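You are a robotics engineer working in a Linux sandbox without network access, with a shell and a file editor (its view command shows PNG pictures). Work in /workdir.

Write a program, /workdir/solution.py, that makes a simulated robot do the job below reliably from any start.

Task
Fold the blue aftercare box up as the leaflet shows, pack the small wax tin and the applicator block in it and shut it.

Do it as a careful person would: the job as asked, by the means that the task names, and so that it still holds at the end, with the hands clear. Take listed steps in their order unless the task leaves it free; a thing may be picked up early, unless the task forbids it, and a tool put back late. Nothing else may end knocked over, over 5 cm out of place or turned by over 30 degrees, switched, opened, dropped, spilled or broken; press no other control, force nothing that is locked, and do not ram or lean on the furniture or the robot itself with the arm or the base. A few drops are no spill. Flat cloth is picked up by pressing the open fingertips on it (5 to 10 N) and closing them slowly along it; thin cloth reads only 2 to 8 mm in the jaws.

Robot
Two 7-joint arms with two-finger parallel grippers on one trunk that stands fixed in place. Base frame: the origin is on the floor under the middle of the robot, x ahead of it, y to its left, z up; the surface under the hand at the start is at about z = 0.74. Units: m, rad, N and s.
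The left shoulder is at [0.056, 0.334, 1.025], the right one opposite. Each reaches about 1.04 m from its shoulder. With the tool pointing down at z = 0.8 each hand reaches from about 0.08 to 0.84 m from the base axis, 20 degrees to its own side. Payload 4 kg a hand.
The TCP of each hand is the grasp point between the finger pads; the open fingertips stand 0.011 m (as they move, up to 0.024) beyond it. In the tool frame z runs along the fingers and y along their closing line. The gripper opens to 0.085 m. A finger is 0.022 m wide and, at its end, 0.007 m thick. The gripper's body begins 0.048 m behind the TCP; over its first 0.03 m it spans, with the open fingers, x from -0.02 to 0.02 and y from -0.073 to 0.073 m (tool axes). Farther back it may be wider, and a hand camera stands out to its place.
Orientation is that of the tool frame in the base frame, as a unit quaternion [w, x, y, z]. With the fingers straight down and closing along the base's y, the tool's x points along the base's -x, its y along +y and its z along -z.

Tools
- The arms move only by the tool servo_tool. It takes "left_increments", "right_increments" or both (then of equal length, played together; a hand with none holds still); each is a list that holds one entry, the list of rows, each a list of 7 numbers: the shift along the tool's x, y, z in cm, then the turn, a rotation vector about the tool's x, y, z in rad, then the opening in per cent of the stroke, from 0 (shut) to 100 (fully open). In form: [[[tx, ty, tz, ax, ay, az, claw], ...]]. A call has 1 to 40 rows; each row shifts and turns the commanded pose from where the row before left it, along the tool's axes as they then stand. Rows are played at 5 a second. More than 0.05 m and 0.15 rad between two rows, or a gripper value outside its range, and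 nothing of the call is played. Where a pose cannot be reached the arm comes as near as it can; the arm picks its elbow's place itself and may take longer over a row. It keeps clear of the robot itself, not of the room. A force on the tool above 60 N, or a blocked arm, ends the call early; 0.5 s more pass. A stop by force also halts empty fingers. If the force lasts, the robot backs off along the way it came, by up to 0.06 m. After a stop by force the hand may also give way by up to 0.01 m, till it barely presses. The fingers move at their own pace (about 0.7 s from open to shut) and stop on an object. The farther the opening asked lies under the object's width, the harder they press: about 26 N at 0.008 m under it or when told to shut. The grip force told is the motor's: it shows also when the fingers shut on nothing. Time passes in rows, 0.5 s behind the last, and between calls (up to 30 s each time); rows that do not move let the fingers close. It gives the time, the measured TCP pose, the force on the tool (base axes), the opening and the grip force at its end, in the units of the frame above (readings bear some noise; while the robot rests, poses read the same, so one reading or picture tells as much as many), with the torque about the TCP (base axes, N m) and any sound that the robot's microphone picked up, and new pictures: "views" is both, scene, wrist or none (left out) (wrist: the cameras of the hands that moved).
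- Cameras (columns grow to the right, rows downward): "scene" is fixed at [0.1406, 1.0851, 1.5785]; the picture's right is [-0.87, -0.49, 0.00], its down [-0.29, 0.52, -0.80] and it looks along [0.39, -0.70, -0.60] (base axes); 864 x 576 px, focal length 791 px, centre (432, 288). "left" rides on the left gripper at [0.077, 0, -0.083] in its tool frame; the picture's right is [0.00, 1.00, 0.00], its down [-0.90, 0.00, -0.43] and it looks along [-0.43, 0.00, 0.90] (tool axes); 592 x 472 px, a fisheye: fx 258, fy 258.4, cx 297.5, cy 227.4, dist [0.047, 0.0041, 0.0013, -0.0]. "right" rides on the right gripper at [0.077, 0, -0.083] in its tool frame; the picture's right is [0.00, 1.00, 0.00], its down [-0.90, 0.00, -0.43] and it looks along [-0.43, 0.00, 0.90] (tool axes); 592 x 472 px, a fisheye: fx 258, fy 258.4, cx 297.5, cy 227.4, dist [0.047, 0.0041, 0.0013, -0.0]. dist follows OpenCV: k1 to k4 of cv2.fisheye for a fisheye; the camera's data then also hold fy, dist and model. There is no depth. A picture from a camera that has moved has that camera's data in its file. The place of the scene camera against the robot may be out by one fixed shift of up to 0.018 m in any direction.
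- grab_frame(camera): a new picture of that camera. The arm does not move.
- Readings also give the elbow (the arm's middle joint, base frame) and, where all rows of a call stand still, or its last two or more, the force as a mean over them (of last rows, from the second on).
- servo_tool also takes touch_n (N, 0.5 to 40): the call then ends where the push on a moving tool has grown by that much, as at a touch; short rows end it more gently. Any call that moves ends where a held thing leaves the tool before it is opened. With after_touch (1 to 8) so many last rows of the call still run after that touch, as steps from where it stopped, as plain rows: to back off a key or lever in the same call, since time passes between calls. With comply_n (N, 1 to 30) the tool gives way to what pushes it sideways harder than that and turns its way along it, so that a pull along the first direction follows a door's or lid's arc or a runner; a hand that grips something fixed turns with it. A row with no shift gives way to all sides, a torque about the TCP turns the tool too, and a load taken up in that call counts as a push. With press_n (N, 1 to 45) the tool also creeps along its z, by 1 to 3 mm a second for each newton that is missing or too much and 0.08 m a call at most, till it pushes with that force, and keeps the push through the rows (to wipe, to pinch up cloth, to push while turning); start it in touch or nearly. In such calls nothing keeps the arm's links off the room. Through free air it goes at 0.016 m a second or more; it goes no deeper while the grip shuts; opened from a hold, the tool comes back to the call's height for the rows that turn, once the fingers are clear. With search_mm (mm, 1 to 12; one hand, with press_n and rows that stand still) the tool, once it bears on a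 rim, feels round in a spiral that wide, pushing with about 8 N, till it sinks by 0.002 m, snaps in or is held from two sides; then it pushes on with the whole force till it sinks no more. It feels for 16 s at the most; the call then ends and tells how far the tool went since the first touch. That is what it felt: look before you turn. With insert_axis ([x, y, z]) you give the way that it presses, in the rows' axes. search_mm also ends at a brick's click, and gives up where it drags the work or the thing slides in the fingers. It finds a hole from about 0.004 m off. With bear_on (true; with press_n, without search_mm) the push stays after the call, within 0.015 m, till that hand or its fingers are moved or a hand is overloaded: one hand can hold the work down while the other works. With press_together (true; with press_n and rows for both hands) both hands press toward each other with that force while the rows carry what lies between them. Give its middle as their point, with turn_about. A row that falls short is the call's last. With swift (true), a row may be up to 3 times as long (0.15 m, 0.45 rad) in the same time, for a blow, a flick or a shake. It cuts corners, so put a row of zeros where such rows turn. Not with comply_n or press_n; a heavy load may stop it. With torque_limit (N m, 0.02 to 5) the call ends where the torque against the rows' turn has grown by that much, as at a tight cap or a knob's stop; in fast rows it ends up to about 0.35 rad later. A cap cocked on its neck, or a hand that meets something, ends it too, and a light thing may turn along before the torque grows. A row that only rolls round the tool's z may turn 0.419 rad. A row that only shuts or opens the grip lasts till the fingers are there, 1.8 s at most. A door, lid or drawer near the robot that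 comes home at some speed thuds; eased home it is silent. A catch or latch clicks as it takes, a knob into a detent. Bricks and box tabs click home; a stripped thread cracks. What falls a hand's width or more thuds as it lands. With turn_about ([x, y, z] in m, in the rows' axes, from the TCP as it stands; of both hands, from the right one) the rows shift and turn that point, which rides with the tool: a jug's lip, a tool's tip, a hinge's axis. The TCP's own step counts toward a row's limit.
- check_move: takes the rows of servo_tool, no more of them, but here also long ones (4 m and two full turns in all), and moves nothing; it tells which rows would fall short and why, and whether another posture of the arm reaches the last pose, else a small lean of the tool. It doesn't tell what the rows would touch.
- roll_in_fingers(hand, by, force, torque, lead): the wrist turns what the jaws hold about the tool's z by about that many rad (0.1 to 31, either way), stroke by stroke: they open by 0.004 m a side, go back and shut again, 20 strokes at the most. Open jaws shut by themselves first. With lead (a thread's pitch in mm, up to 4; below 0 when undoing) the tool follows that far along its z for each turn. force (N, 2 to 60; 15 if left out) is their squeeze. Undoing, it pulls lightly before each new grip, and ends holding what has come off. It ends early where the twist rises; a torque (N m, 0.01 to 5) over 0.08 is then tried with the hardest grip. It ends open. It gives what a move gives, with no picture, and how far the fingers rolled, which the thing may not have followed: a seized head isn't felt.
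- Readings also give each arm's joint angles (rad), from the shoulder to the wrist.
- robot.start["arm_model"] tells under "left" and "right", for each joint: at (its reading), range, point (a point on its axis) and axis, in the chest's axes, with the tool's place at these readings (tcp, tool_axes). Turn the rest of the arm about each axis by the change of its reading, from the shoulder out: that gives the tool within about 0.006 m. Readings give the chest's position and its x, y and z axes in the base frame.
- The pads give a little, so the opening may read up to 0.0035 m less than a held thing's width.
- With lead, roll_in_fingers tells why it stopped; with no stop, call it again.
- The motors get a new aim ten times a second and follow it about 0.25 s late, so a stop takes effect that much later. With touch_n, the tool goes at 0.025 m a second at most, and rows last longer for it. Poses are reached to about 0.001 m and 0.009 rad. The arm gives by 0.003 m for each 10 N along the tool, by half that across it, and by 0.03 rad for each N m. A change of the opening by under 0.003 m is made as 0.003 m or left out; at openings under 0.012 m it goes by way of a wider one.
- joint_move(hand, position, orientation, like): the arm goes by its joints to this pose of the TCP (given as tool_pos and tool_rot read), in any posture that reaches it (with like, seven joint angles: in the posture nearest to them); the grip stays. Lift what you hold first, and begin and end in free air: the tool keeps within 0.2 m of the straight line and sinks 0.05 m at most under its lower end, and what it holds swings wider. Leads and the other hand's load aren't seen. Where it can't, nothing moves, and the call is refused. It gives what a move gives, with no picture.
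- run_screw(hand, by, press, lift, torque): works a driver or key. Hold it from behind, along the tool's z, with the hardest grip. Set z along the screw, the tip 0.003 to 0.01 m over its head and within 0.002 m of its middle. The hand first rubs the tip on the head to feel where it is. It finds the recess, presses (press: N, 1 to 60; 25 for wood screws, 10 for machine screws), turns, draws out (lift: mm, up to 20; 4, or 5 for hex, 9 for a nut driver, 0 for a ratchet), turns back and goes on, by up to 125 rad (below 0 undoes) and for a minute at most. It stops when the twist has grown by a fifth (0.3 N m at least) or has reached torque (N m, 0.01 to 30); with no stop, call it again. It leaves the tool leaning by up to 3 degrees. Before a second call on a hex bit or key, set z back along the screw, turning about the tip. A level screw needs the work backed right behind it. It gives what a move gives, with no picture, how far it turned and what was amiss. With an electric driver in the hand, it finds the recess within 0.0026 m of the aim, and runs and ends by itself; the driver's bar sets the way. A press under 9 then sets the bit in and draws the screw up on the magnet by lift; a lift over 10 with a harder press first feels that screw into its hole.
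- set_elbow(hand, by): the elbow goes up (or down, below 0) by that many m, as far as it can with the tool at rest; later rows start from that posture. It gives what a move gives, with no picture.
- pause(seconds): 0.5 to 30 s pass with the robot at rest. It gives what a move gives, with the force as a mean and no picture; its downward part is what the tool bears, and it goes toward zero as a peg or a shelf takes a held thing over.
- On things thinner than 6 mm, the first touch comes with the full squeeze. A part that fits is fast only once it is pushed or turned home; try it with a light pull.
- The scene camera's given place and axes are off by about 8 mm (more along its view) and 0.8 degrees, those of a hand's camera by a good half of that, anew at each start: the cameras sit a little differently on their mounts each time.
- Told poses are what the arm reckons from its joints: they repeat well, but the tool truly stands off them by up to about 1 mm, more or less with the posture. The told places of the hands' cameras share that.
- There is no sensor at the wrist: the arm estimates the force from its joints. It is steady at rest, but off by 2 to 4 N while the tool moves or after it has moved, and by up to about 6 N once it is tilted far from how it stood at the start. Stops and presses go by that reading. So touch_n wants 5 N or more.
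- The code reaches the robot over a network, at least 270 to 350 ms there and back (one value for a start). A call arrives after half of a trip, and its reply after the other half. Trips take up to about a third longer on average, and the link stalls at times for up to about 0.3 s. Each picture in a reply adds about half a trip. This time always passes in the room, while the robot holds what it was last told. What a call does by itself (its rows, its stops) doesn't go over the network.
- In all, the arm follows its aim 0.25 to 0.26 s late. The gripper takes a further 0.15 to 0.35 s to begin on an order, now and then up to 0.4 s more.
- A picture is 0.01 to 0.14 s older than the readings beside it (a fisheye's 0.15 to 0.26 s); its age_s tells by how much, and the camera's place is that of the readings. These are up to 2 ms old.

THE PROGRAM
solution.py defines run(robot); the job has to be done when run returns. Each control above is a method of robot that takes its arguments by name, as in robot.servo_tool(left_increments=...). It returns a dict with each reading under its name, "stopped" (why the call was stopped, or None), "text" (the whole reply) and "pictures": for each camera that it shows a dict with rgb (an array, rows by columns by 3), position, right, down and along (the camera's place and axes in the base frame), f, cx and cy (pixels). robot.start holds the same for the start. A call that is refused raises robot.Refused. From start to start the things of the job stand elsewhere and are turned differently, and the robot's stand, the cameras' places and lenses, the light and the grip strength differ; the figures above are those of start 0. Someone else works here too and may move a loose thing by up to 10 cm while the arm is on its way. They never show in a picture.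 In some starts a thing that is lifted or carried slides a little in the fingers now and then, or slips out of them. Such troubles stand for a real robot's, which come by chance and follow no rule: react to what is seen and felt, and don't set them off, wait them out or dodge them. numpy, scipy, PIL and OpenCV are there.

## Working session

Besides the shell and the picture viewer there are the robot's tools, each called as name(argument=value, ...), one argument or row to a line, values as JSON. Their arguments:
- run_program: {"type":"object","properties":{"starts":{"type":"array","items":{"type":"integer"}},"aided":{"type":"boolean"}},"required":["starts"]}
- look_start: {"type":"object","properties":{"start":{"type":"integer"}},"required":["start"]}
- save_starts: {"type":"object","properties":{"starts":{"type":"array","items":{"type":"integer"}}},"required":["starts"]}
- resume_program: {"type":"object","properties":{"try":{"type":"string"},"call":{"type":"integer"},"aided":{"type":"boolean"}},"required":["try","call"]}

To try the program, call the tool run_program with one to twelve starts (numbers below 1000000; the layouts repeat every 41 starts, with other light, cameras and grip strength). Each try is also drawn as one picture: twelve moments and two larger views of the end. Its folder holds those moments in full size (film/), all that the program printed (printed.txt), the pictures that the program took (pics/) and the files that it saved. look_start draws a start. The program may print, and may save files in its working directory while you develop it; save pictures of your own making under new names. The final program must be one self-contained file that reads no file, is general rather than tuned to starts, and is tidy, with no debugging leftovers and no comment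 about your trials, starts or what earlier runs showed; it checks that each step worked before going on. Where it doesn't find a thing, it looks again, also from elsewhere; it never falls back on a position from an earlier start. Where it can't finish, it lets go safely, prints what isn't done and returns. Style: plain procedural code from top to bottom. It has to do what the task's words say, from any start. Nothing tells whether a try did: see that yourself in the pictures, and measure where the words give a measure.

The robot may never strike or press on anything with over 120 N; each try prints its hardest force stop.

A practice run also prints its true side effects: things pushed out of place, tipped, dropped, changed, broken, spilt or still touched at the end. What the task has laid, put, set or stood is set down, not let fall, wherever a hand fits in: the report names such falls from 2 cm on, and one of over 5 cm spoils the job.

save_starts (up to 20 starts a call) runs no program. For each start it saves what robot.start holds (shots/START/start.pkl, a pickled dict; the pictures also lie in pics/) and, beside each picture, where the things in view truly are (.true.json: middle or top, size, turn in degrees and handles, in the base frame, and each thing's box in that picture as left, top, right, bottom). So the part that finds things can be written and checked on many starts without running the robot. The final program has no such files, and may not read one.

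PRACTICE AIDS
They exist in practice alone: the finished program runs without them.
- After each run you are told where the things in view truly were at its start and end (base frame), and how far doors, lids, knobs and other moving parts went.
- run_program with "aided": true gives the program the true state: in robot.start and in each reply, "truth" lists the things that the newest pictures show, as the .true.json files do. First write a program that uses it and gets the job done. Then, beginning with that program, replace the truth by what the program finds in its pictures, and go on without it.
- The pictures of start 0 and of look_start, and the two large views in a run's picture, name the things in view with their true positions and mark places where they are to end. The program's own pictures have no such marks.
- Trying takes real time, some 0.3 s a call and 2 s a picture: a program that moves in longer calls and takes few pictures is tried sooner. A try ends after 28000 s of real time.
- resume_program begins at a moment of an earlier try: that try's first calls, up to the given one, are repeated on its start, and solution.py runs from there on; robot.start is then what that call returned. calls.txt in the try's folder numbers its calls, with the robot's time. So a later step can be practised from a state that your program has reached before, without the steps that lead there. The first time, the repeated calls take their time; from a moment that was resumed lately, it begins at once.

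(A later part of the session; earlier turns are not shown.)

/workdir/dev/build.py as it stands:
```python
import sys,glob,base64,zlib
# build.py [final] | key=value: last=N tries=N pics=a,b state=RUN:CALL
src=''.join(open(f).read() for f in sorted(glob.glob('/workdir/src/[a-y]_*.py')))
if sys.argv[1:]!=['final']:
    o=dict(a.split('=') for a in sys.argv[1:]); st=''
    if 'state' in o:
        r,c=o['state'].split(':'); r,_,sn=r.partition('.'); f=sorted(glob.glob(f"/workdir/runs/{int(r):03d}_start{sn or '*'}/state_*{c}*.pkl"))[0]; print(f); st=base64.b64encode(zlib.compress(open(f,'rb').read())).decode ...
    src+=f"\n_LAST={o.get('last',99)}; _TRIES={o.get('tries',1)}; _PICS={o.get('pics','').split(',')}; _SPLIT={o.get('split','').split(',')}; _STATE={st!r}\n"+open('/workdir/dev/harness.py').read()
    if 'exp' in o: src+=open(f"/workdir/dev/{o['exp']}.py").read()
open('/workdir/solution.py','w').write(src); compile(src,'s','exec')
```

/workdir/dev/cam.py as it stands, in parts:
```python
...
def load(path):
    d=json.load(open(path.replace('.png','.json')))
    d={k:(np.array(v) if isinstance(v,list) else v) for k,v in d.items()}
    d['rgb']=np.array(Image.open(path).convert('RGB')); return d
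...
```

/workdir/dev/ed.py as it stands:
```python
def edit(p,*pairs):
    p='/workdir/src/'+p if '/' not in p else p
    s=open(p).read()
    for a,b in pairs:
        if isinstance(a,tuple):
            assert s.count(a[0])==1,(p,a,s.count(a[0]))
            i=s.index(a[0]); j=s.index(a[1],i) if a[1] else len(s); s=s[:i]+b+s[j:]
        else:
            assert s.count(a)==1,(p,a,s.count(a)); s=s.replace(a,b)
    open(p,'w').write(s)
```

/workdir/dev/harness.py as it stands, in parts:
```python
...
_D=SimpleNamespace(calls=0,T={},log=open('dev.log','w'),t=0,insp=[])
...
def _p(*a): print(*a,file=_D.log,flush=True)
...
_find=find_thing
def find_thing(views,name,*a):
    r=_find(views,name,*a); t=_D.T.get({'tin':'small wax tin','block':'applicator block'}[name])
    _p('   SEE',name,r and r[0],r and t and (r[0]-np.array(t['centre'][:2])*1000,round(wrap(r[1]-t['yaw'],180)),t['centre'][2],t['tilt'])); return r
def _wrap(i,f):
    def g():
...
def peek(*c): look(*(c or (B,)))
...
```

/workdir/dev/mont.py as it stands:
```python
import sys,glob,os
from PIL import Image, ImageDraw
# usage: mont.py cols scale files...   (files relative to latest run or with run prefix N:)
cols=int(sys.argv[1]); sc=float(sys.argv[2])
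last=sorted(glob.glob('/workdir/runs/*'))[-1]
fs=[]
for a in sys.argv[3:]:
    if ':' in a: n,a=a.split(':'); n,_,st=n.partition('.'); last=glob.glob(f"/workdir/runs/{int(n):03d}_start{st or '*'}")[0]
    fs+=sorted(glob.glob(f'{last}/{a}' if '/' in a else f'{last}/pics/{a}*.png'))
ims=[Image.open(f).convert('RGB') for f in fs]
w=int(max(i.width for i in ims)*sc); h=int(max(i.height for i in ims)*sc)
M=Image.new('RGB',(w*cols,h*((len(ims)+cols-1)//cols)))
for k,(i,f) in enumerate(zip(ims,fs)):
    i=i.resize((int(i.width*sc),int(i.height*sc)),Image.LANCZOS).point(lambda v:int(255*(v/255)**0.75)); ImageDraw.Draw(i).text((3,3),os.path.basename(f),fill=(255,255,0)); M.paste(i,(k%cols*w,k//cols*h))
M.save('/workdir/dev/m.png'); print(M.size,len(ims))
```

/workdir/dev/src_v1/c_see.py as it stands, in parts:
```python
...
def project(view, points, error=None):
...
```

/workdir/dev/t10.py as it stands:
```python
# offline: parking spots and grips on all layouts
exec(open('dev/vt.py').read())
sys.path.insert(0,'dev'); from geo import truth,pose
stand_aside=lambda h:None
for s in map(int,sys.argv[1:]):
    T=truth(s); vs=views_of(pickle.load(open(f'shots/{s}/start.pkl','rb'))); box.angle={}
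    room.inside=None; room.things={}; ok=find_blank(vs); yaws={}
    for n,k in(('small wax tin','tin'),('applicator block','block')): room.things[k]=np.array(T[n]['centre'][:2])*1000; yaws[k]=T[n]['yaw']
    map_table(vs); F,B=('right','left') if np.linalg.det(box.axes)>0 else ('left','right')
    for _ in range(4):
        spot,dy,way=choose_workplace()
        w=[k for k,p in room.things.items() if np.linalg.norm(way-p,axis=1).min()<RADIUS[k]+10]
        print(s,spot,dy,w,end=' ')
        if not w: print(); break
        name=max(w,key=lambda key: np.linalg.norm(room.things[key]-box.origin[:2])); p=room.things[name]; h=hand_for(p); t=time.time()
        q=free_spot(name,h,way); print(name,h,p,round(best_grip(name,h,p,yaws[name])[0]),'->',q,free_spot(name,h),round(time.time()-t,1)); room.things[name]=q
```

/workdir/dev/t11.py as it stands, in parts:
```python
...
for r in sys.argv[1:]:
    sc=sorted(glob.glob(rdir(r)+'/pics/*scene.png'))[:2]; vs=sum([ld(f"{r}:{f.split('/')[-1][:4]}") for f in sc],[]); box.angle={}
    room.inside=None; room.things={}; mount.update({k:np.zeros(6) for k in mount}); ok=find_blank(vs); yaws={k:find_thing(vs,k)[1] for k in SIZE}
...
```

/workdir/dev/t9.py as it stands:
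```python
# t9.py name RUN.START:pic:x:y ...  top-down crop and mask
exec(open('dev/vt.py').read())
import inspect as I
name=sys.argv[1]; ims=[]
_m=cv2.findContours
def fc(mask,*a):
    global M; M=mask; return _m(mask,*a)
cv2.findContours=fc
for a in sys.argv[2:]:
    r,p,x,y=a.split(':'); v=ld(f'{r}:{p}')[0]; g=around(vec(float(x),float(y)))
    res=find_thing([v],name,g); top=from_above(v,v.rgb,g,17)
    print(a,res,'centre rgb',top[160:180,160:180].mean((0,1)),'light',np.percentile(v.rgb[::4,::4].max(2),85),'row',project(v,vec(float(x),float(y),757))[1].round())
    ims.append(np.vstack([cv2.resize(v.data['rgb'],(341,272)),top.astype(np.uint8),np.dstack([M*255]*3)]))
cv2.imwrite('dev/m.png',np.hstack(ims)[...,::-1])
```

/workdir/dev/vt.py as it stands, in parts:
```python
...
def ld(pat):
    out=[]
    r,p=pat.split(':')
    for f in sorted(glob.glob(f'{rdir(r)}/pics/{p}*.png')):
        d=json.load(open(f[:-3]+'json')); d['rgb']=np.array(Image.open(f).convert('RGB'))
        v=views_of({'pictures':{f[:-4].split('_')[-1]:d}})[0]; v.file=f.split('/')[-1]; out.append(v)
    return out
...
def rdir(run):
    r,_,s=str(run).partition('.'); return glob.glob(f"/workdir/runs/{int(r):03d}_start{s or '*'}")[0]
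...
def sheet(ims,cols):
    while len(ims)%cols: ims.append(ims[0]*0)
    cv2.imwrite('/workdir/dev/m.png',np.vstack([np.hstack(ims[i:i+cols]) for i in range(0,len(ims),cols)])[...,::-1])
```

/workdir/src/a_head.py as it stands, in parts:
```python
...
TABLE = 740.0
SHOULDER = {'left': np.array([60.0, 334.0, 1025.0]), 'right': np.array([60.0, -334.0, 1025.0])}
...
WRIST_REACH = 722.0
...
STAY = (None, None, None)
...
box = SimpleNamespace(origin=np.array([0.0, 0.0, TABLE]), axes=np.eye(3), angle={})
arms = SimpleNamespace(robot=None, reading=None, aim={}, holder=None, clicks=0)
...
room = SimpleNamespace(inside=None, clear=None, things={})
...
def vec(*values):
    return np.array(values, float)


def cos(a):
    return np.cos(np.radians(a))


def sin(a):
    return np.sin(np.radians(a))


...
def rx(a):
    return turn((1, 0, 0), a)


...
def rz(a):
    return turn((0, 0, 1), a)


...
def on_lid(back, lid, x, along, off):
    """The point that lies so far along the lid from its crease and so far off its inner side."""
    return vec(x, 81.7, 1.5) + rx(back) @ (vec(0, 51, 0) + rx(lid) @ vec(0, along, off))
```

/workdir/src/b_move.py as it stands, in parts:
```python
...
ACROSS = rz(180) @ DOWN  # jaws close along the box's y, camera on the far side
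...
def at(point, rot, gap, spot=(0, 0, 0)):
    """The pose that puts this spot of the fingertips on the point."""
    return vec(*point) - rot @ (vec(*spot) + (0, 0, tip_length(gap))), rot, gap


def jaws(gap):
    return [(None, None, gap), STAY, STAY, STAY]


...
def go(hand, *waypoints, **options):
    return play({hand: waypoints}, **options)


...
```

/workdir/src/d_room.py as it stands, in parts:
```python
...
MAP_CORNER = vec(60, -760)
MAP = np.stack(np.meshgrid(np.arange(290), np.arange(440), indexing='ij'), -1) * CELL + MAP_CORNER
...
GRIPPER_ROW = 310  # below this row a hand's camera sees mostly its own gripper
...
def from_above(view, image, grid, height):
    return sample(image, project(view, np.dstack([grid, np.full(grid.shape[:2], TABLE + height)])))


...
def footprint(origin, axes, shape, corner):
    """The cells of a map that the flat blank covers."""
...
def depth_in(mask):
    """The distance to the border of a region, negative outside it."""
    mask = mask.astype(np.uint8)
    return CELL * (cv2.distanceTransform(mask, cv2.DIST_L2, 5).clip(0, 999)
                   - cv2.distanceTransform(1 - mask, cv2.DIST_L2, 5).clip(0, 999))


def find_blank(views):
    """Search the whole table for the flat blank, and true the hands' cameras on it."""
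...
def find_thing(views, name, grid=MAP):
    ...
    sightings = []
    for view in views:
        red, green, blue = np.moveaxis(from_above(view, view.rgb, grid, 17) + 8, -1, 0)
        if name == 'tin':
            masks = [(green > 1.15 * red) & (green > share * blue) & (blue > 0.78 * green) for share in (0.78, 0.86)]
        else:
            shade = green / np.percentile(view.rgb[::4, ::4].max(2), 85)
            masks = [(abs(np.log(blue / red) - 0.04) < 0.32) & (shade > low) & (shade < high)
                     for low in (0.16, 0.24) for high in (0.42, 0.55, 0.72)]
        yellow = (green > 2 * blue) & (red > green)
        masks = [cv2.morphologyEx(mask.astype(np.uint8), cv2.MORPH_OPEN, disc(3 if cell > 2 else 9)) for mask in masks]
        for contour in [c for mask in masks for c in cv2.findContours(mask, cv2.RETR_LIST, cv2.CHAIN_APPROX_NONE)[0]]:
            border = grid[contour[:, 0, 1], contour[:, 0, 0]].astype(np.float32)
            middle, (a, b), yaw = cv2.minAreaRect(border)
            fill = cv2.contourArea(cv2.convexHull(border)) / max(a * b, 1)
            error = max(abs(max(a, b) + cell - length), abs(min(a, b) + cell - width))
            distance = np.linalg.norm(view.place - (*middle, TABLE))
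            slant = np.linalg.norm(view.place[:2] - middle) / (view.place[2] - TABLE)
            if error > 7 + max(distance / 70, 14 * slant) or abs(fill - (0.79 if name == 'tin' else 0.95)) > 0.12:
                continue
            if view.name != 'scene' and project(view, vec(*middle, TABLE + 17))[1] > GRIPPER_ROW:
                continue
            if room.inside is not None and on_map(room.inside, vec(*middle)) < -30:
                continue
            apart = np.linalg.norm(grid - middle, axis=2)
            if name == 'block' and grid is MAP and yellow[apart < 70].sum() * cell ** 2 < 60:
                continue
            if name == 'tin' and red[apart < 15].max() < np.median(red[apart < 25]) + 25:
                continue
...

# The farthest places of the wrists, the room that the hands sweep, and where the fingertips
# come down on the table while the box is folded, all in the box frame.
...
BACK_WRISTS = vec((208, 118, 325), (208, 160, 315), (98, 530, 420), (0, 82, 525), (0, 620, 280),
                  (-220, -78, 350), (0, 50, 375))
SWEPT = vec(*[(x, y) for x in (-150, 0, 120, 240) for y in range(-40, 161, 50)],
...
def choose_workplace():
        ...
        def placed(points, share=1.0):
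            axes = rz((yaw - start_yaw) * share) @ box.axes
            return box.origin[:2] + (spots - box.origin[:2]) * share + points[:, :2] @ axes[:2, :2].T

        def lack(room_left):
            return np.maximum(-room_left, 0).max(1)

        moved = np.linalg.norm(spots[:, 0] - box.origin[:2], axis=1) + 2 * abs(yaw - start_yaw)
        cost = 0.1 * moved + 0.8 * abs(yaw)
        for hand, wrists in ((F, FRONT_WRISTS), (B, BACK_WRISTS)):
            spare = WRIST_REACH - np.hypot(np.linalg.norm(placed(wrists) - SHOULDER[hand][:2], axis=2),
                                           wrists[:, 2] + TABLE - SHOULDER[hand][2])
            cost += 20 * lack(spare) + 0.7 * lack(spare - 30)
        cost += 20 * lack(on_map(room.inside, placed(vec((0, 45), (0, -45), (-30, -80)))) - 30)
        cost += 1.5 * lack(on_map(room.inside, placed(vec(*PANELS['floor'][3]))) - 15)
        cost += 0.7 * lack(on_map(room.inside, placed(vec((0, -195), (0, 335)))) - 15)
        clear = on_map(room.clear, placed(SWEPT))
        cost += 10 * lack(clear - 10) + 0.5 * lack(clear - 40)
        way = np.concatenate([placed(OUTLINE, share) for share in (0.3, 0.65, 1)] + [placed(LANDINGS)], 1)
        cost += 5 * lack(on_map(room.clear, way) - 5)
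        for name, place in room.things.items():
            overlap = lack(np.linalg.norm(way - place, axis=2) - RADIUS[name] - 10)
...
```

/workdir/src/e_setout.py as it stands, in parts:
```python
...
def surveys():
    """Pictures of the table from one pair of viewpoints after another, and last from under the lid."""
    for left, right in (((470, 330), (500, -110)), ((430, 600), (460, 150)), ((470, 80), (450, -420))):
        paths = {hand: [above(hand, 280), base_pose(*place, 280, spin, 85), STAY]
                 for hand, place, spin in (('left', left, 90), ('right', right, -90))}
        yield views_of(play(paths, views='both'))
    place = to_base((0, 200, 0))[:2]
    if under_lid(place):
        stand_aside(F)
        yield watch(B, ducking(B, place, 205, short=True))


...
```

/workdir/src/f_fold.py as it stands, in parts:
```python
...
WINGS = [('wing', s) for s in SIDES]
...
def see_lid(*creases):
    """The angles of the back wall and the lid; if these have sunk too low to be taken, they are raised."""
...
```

```bash
cd /workdir && python3 - <<'E'
import json,glob,numpy as np
for f in sorted(glob.glob('runs/086_start17/pics/*right.json')):
    d=json.load(open(f)); p=np.round(np.array(d['position'])*1000)
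    if p[2]<900: print(f[-14:],p)
E
f=$(python3 - <<'E'
import json,glob
print([f[-14:-9] for f in sorted(glob.glob('/workdir/runs/086_start17/pics/*right.json')) if json.load(open(f))['position'][2]<0.9][-1])
E
); python3 dev/t9.py block 86:$f:633:-135
```

```text
224_right.json [ 496. -293.  898.]
231_right.json [ 529. -165.  873.]
244_right.json [ 704. -163.  874.]
260_right.json [ 705. -163.  875.]
276_right.json [ 704. -162.  875.]
292_right.json [ 706. -162.  875.]
86:292_r:633:-135 None centre rgb [36.  33.9 33.4] light 167.45465 row 264.0
```

View /workdir/dev/m.png

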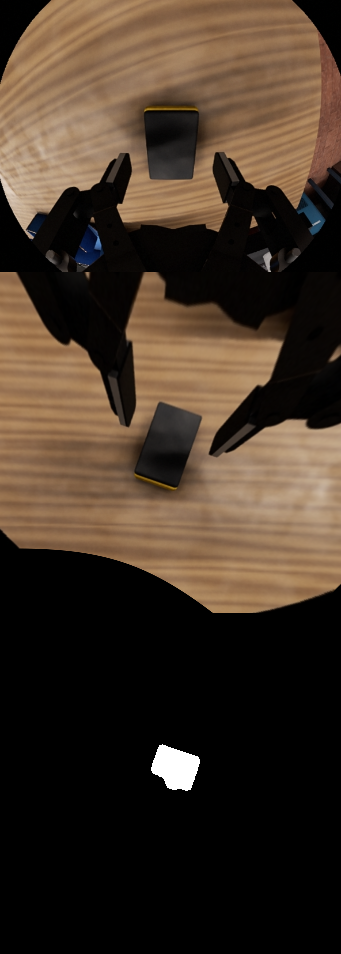

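```bash
cd /workdir && python3 - <<'E'
exec(open('dev/ed.py').read())
edit('d_room.py',("for low in (0.16, 0.24)","for low in (0, 0.1, 0.16, 0.24)"))
h=open('dev/harness.py').read()
h=h.replace("    r=_find(views,name,*a); t=_D.T.get({'tin':'small wax tin','block':'applicator block'}[name])\n","    r=_find(views,name,*a); t=_D.T.get({'tin':'small wax tin','block':'applicator block'}[name])\n    if a: _pk.dump(dict(views=[(v.name,v.data) for v in views],name=name,at=a[0][170,170],mount=dict(mount),T=t,r=r),open(f'find_{_D.calls:03d}.pkl','wb'))\n")
open('dev/harness.py','w').write(h)
E
python3 dev/t9.py block 86:292_r:633:-135
cat > dev/t12.py <<'E'
exec(open('dev/vt.py').read())
ims=[]
for r in sys.argv[1:]:
    sc=sorted(glob.glob(rdir(r)+'/pics/*scene.png'))[:2]; vs=sum([ld(f"{r}:{f.split('/')[-1][:4]}") for f in sc],[]); box.angle={}
    room.inside=None; room.things={}; ok=find_blank(vs)
    blank = footprint(box.origin, box.axes, MAP.shape[:2], MAP_CORNER); ring = abs(depth_in(blank) + 35) < 15
    for view in vs:
        top=from_above(view, view.rgb, MAP, 0)
        red, green, blue = np.moveaxis(np.log(cv2.blur(top, (3, 3)) + 4), -1, 0)
        warmth = red - blue
        warm = (warmth > 0.15) & (red > 3.7)
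        redness = red - green - 0.35 * warmth
        if (ring & warm).sum() < 100: print('skip',view.file); continue
        bright = warm & (warmth > 0.55 * np.median(warmth[ring & warm]))
        wood = abs(redness - np.median(redness[ring & warm])) < 0.06
        im=top.copy(); im[bright&wood]=im[bright&wood]*0.7+(0,70,0); im=np.ascontiguousarray(im.astype(np.uint8)[270:40:-1,420:50:-1]); cv2.putText(im,view.file,(3,15),0,0.5,(255,255,0),1); ims.append(im)
sheet(ims,3)
E
python3 dev/t12.py 85.17
```

```text
86:292_r:633:-135 (array([ 635.1, -137.2]), 160.34617614746094) centre rgb [36.  33.9 33.4] light 167.45465 row 264.0
```

View /workdir/dev/m.png

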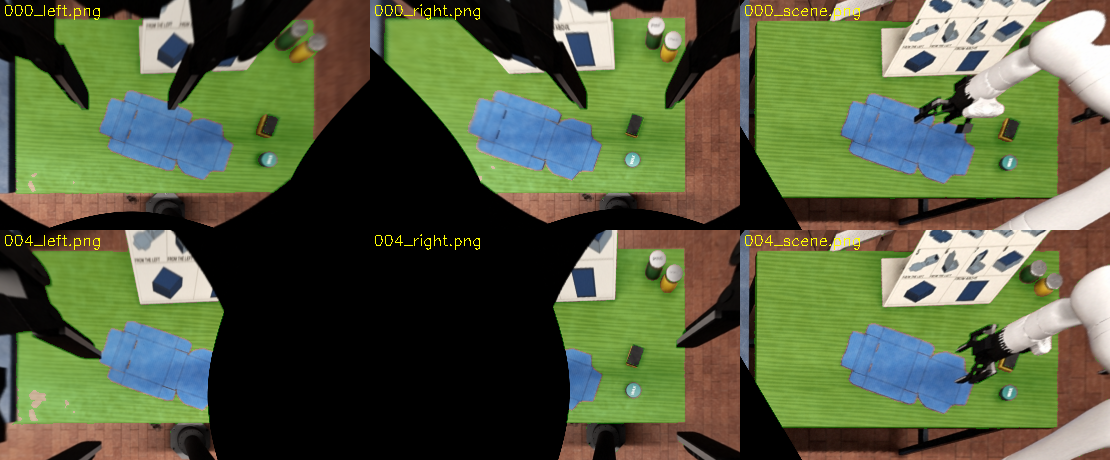

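```bash
cd /workdir && python3 - <<'E'
exec(open('dev/ed.py').read())
edit('d_room.py',("project(view, vec(*middle, TABLE + 17))[1] > GRIPPER_ROW:","not 35 < project(view, vec(*middle, TABLE + 17))[1] < GRIPPER_ROW:"))
edit('e_setout.py',("((470, 330), (500, -110))","((470, 275), (500, -55))"))
E
cat > dev/x43.py <<'E'
def experiment():
    back,lid=np.array(see_lid(*WINGS))+2; s=-1
    def roll(a, gap=0, along=108):
        point = on_lid(back, lid, s * (72 + 26 * cos(a)), along, 26 * sin(a))
        return at(point, rx(back + lid - 90) @ rz(-s * a) @ ACROSS, gap)
    def J(): _p('   J',*[np.array(arms.reading[h+'_joint angles']).round(2).tolist() for h in(F,B)],*[np.array(arms.reading[h+'_elbow'])*1000 for h in (F,B)])
    go(B, roll(0, 70, 235), roll(0, 70), *jaws(0), STAY); J()
    for part in (range(7,57,7),range(63,113,7),range(104,79,-8),range(72,55,-8)):
        go(B,*map(roll,part)); J()
        if part[-1] in(112,56): peek('scene')
    go(B,*jaws(20)); J()
    go(B,roll(56,20,235)); J(); peek('scene')
E
python3 dev/build.py tries=1 state=85.17:116_fold exp=x43
```

```text
/workdir/runs/085_start17/state_116_fold_wings.pkl
```

resume_program(
  try="085_start17",
  call=116,
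  aided=true,
)

```text
start 17: the program ran to its end; ended at 470 s after 12 calls; force stops 0; side effects: care box is still touched; picture: runs/087_start17/film.png
truly, at the start (base frame, m): blue aftercare box middle [0.619, 0.323, 0.741], turned 161.0 degrees; small wax tin middle [0.5, -0.127, 0.749], turned -17.0 degrees; blue aftercare box inside top [0.618, 0.322, 0.743], turned 161.0 degrees; applicator block middle [0.633, -0.135, 0.749], turned -20.0 degrees; blue aftercare box right side middle [0.522, 0.357, 0.741], turned to -0.0 degrees (shut 90.0, open 0.0); blue aftercare box right front ear middle [0.558, 0.459, 0.741], turned to -0.0 degrees (shut 90.0, open 0.0); blue aftercare box lid flap middle [0.517, 0.034, 0.741], turned to 0.0 degrees (shut 90.0, open 0.0); blue aftercare box front wall middle [0.654, 0.425, 0.741], turned to -0.0 degrees (shut 90.0, open 0.0); blue aftercare box wall top middle [0.664, 0.452, 0.741], turned to -0.0 degrees (shut 90.0, open 0.0); blue aftercare box right back ear middle [0.487, 0.256, 0.741], turned to 0.0 degrees (shut 90.0, open 0.0); blue aftercare box inner wall middle [0.673, 0.479, 0.741], turned to 0.0 degrees (shut 90.0, open 0.0); blue aftercare box back wall middle [0.583, 0.222, 0.741], turned to -0.0 degrees (shut 90.0, open 0.0); blue aftercare box left lid wing middle [0.635, 0.092, 0.741], turned to 0.0 degrees (shut 90.0, open 0.0); blue aftercare box lid middle [0.549, 0.126, 0.741], turned to 0.0 degrees (shut 90.0, open 0.0); blue aftercare box left side middle [0.715, 0.289, 0.741], turned to -0.0 degrees (shut 90.0, open 0.0); blue aftercare box left front ear middle [0.75, 0.391, 0.741], turned to -0.0 degrees (shut 90.0, open 0.0)
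truly, at the end (base frame, m): blue aftercare box middle [0.456, 0.192, 0.741], turned 168.0 degrees; small wax tin middle [0.5, -0.127, 0.749], turned -17.0 degrees; blue aftercare box inside top [0.456, 0.19, 0.743], turned 168.0 degrees; applicator block middle [0.633, -0.135, 0.749], turned -20.0 degrees; blue aftercare box inner wall middle [0.471, 0.265, 0.768], turned to 98.2 degrees (shut 90.0, open 0.0); blue aftercare box front wall middle [0.472, 0.272, 0.767], turned to 89.5 degrees (shut 90.0, open 0.0); blue aftercare box wall top middle [0.472, 0.269, 0.793], turned to 80.9 degrees (shut 90.0, open 0.0); blue aftercare box left side middle [0.531, 0.176, 0.767], turned to 88.9 degrees (shut 90.0, open 0.0); blue aftercare box right side middle [0.38, 0.207, 0.767], turned to 88.9 degrees (shut 90.0, open 0.0); blue aftercare box left back ear middle [0.488, 0.106, 0.768], turned to 92.0 degrees (shut 90.0, open 0.0); blue aftercare box right back ear middle [0.393, 0.126, 0.768], turned to 92.4 degrees (shut 90.0, open 0.0); blue aftercare box lid flap middle [0.404, -0.062, 0.879], turned to -1.3 degrees (shut 90.0, open 0.0); blue aftercare box back wall middle [0.435, 0.09, 0.755], turned to 30.6 degrees (shut 90.0, open 0.0); blue aftercare box right lid wing middle [0.34, 0.036, 0.832], turned to 56.5 degrees (shut 90.0, open 0.0); blue aftercare box lid middle [0.419, 0.011, 0.817], turned to 9.5 degrees (shut 90.0, open 0.0); blue aftercare box left lid wing middle [0.508, -0.009, 0.819], turned to 0.1 degrees (shut 90.0, open 0.0)
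truly, parts that move: blue aftercare box right side turns from 90 (shut) to 0 (open) degrees: -0 at the start, -0 to 144 on the way, 88.9 at the end; blue aftercare box right front ear turns from 90 (shut) to 0 (open) degrees: -0 at the start, -21.5 to 158.9 on the way, 89.6 at the end; blue aftercare box lid flap turns from 90 (shut) to 0 (open) degrees: 0 at the start, -13.9 to 9.4 on the way, -1.3 at the end; blue aftercare box front wall turns from 90 (shut) to 0 (open) degrees: -0 at the start, -0 to 92.1 on the way, 89.5 at the end; blue aftercare box wall top turns from 90 (shut) to 0 (open) degrees: -0 at the start, -2.7 to 80.9 on the way, 80.9 at the end; blue aftercare box right back ear turns from 90 (shut) to 0 (open) degrees: 0 at the start, -21.4 to 157.2 on the way, 92.4 at the end; blue aftercare box inner wall turns from 90 (shut) to 0 (open) degrees: 0 at the start, -7.4 to 121.1 on the way, 98.2 at the end; blue aftercare box back wall turns from 90 (shut) to 0 (open) degrees: -0 at the start, -0.7 to 30.6 on the way, 30.6 at the end
The box is folded, packed and shut.
```

```bash
cd /workdir && dev/l 87 . 40 220 | grep -v '^ T'; python3 dev/mont.py 3 0.6 '87:*scene'
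```

```text
/workdir/runs/087_start17
117 444s hold_tray<see_lid B[-69.8 189.2 240.1] e[0.2 -0.8 -0.9] f[2 2 -1] o85.2/0 hold[0.9 -29.3][3 3 23] 
 SEE box[1.1 -1. 1.] 0.1d t0 back 32/30 lid 9/-99 w- -4/0 w+ -3/-99
118 455s experiment B[-97.8 210.5 117.8] e[0.2 0.2 0.1] f[0 -2 -2] o2.7/26 hold[1.1 -31.5][3 3 23] 
 J [0.04, 0.74, 0.1, 1.94, -0.74, 0.7, -0.68] [0.28, 0.55, -0.34, 2.5, -2.4, 0.57, 1.64] [343.9 323.1 1334.9] [270.9 -275. 1384.2]
119 457s experiment B[-85.4 197.4 137.3] e[1.2 -3.9 -1.9] f[2 -10 -10] o3.2/26 hold[0.4 -29.2][-1 4 25] 
 J [0.04, 0.74, 0.1, 1.94, -0.74, 0.7, -0.68] [0.02, 0.58, -0.69, 2.42, -2.55, 0.38, 0.83] [343.9 323.1 1334.9] [289. -333.1 1378.]
120 0s peek<experiment
121 460s experiment B[-61.9 196.3 139.2] e[0.4 -3.2 -1.8] f[0 -6 -9] o3.2/26 hold[0.2 -28.8][-1 4 25] 
 J [0.04, 0.74, 0.1, 1.94, -0.74, 0.7, -0.68] [-0.13, 0.65, -0.84, 2.36, -2.65, 0.25, 0.02] [343.9 323.1 1334.9] [307.9 -369.1 1363.]
122 0s peek<experiment
123 462s experiment B[-74.9 195.9 140.5] e[1.6 -2.6 -1.6] f[2 -7 -11] o3.2/26 hold[0.2 -28.6][-1 5 25] 
 J [0.04, 0.74, 0.1, 1.94, -0.74, 0.7, -0.68] [0.01, 0.57, -0.67, 2.4, -2.45, 0.36, 0.31] [343.9 323.1 1334.9] [284. -333.9 1380.9]
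124 464s experiment B[-83.9 198.9 137.5] e[2.6 -2.5 -1.7] f[5 -7 -10] o3.2/26 hold[0.2 -28.5][0 5 25] 
 J [0.04, 0.74, 0.1, 1.94, -0.74, 0.7, -0.68] [0.15, 0.52, -0.51, 2.43, -2.37, 0.44, 0.61] [345.1 323.3 1335.] [267. -304.9 1391.1]
125 0s peek<experiment
126 467s experiment B[-84.9 198.8 137.1] e[1.7 -2.6 -2.1] f[1 -1 -2] o20.1/1 hold[0.1 -28.6][-1 6 25] 
 J [0.04, 0.74, 0.1, 1.94, -0.74, 0.7, -0.68] [0.16, 0.52, -0.5, 2.43, -2.38, 0.44, 0.62] [345. 323.1 1334.1] [265. -302.8 1391.]
127 469s experiment B[-86.5 290.2 228.8] e[0 0.4 0.2] f[0 -1 -3] o20.1/0 hold[0.1 -28.7][-1 6 25] 
 J [0.04, 0.74, 0.1, 1.94, -0.74, 0.7, -0.68] [-0.86, 0.23, -1.22, 2.43, -1.18, 0.48, -0.46] [345. 323.1 1334.1] [112.1 -405.9 1436.]
128 0s peek<experiment
(1554, 690) 4
```

View /workdir/dev/m.png

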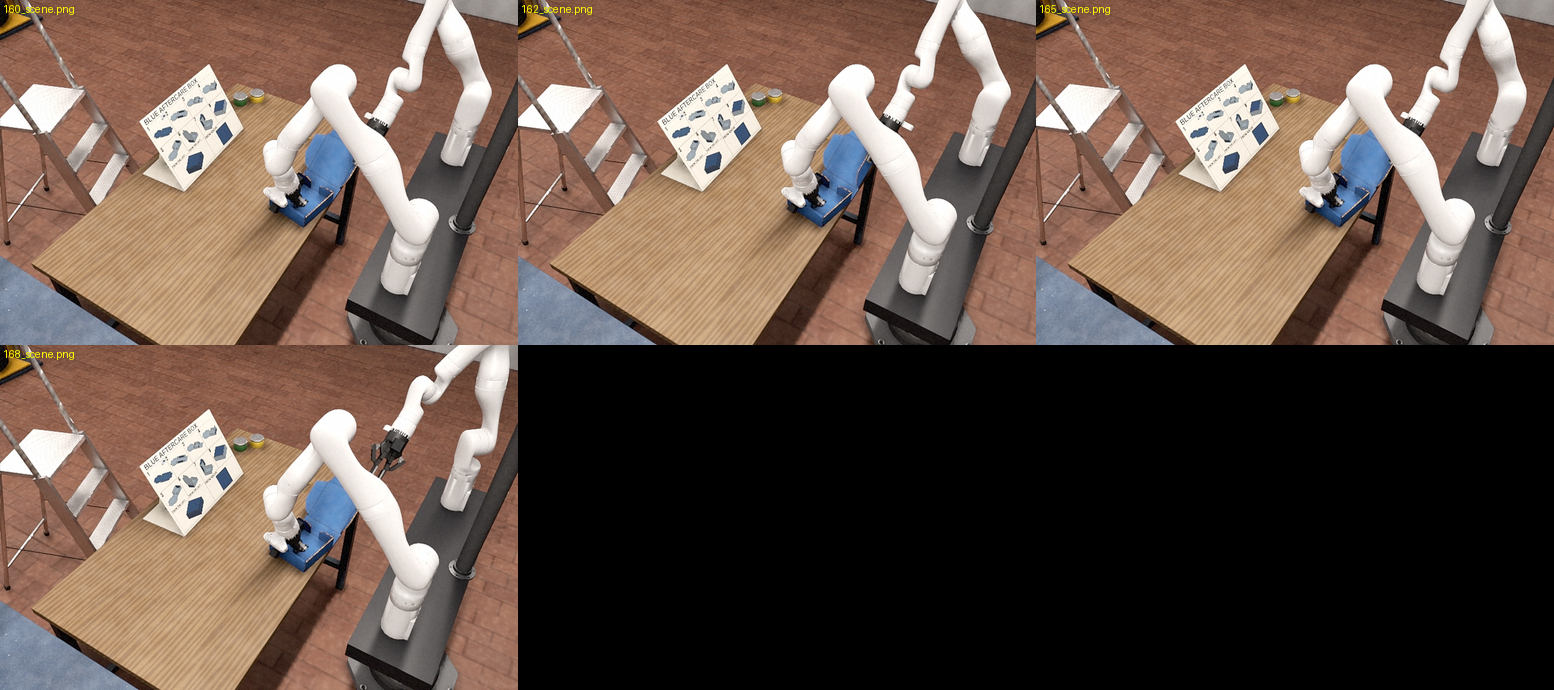

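```bash
cd /workdir && python3 - <<'E'
exec(open('dev/ed.py').read())
edit('d_room.py',("(-220, -78, 350), (0, 50, 375))","(-220, -78, 350), (0, 50, 375), (-97, 430, 335))"),
("# The farthest places of the wrists","# The outermost places of the wrists"),
("""            spare = WRIST_REACH - np.hypot(np.linalg.norm(placed(wrists) - SHOULDER[hand][:2], axis=2),
                                           wrists[:, 2] + TABLE - SHOULDER[hand][2])
            cost += 20 * lack(spare) + 0.7 * lack(spare - 30)
""","""            reach = np.hypot(np.linalg.norm(placed(wrists) - SHOULDER[hand][:2], axis=2),
                             wrists[:, 2] + TABLE - SHOULDER[hand][2])
            cost += 20 * lack(WRIST_REACH - reach) + 0.7 * lack(WRIST_REACH - 30 - reach) + 2 * lack(reach - 300)
"""))
E
python3 dev/t11.py 85.17; python3 dev/t10.py 30 38; python3 dev/build.py tries=4
```

```text
85.17 [460. 112.] 0 ['tin'] [559, 691] 112 1.7 tin left [ 502. -126.] 25 -> [460. 480.]
85.17 [452. 128.] 0 [] [551, 692] 104 1.6 
30 [516.  56.] -8 ['block'] block right [561. -94.] 25 -> [ 676. -200.] [564. -96.] 0.1
30 [516.  56.] -8 [] 
38 [452. 128.] 0 [] 
```

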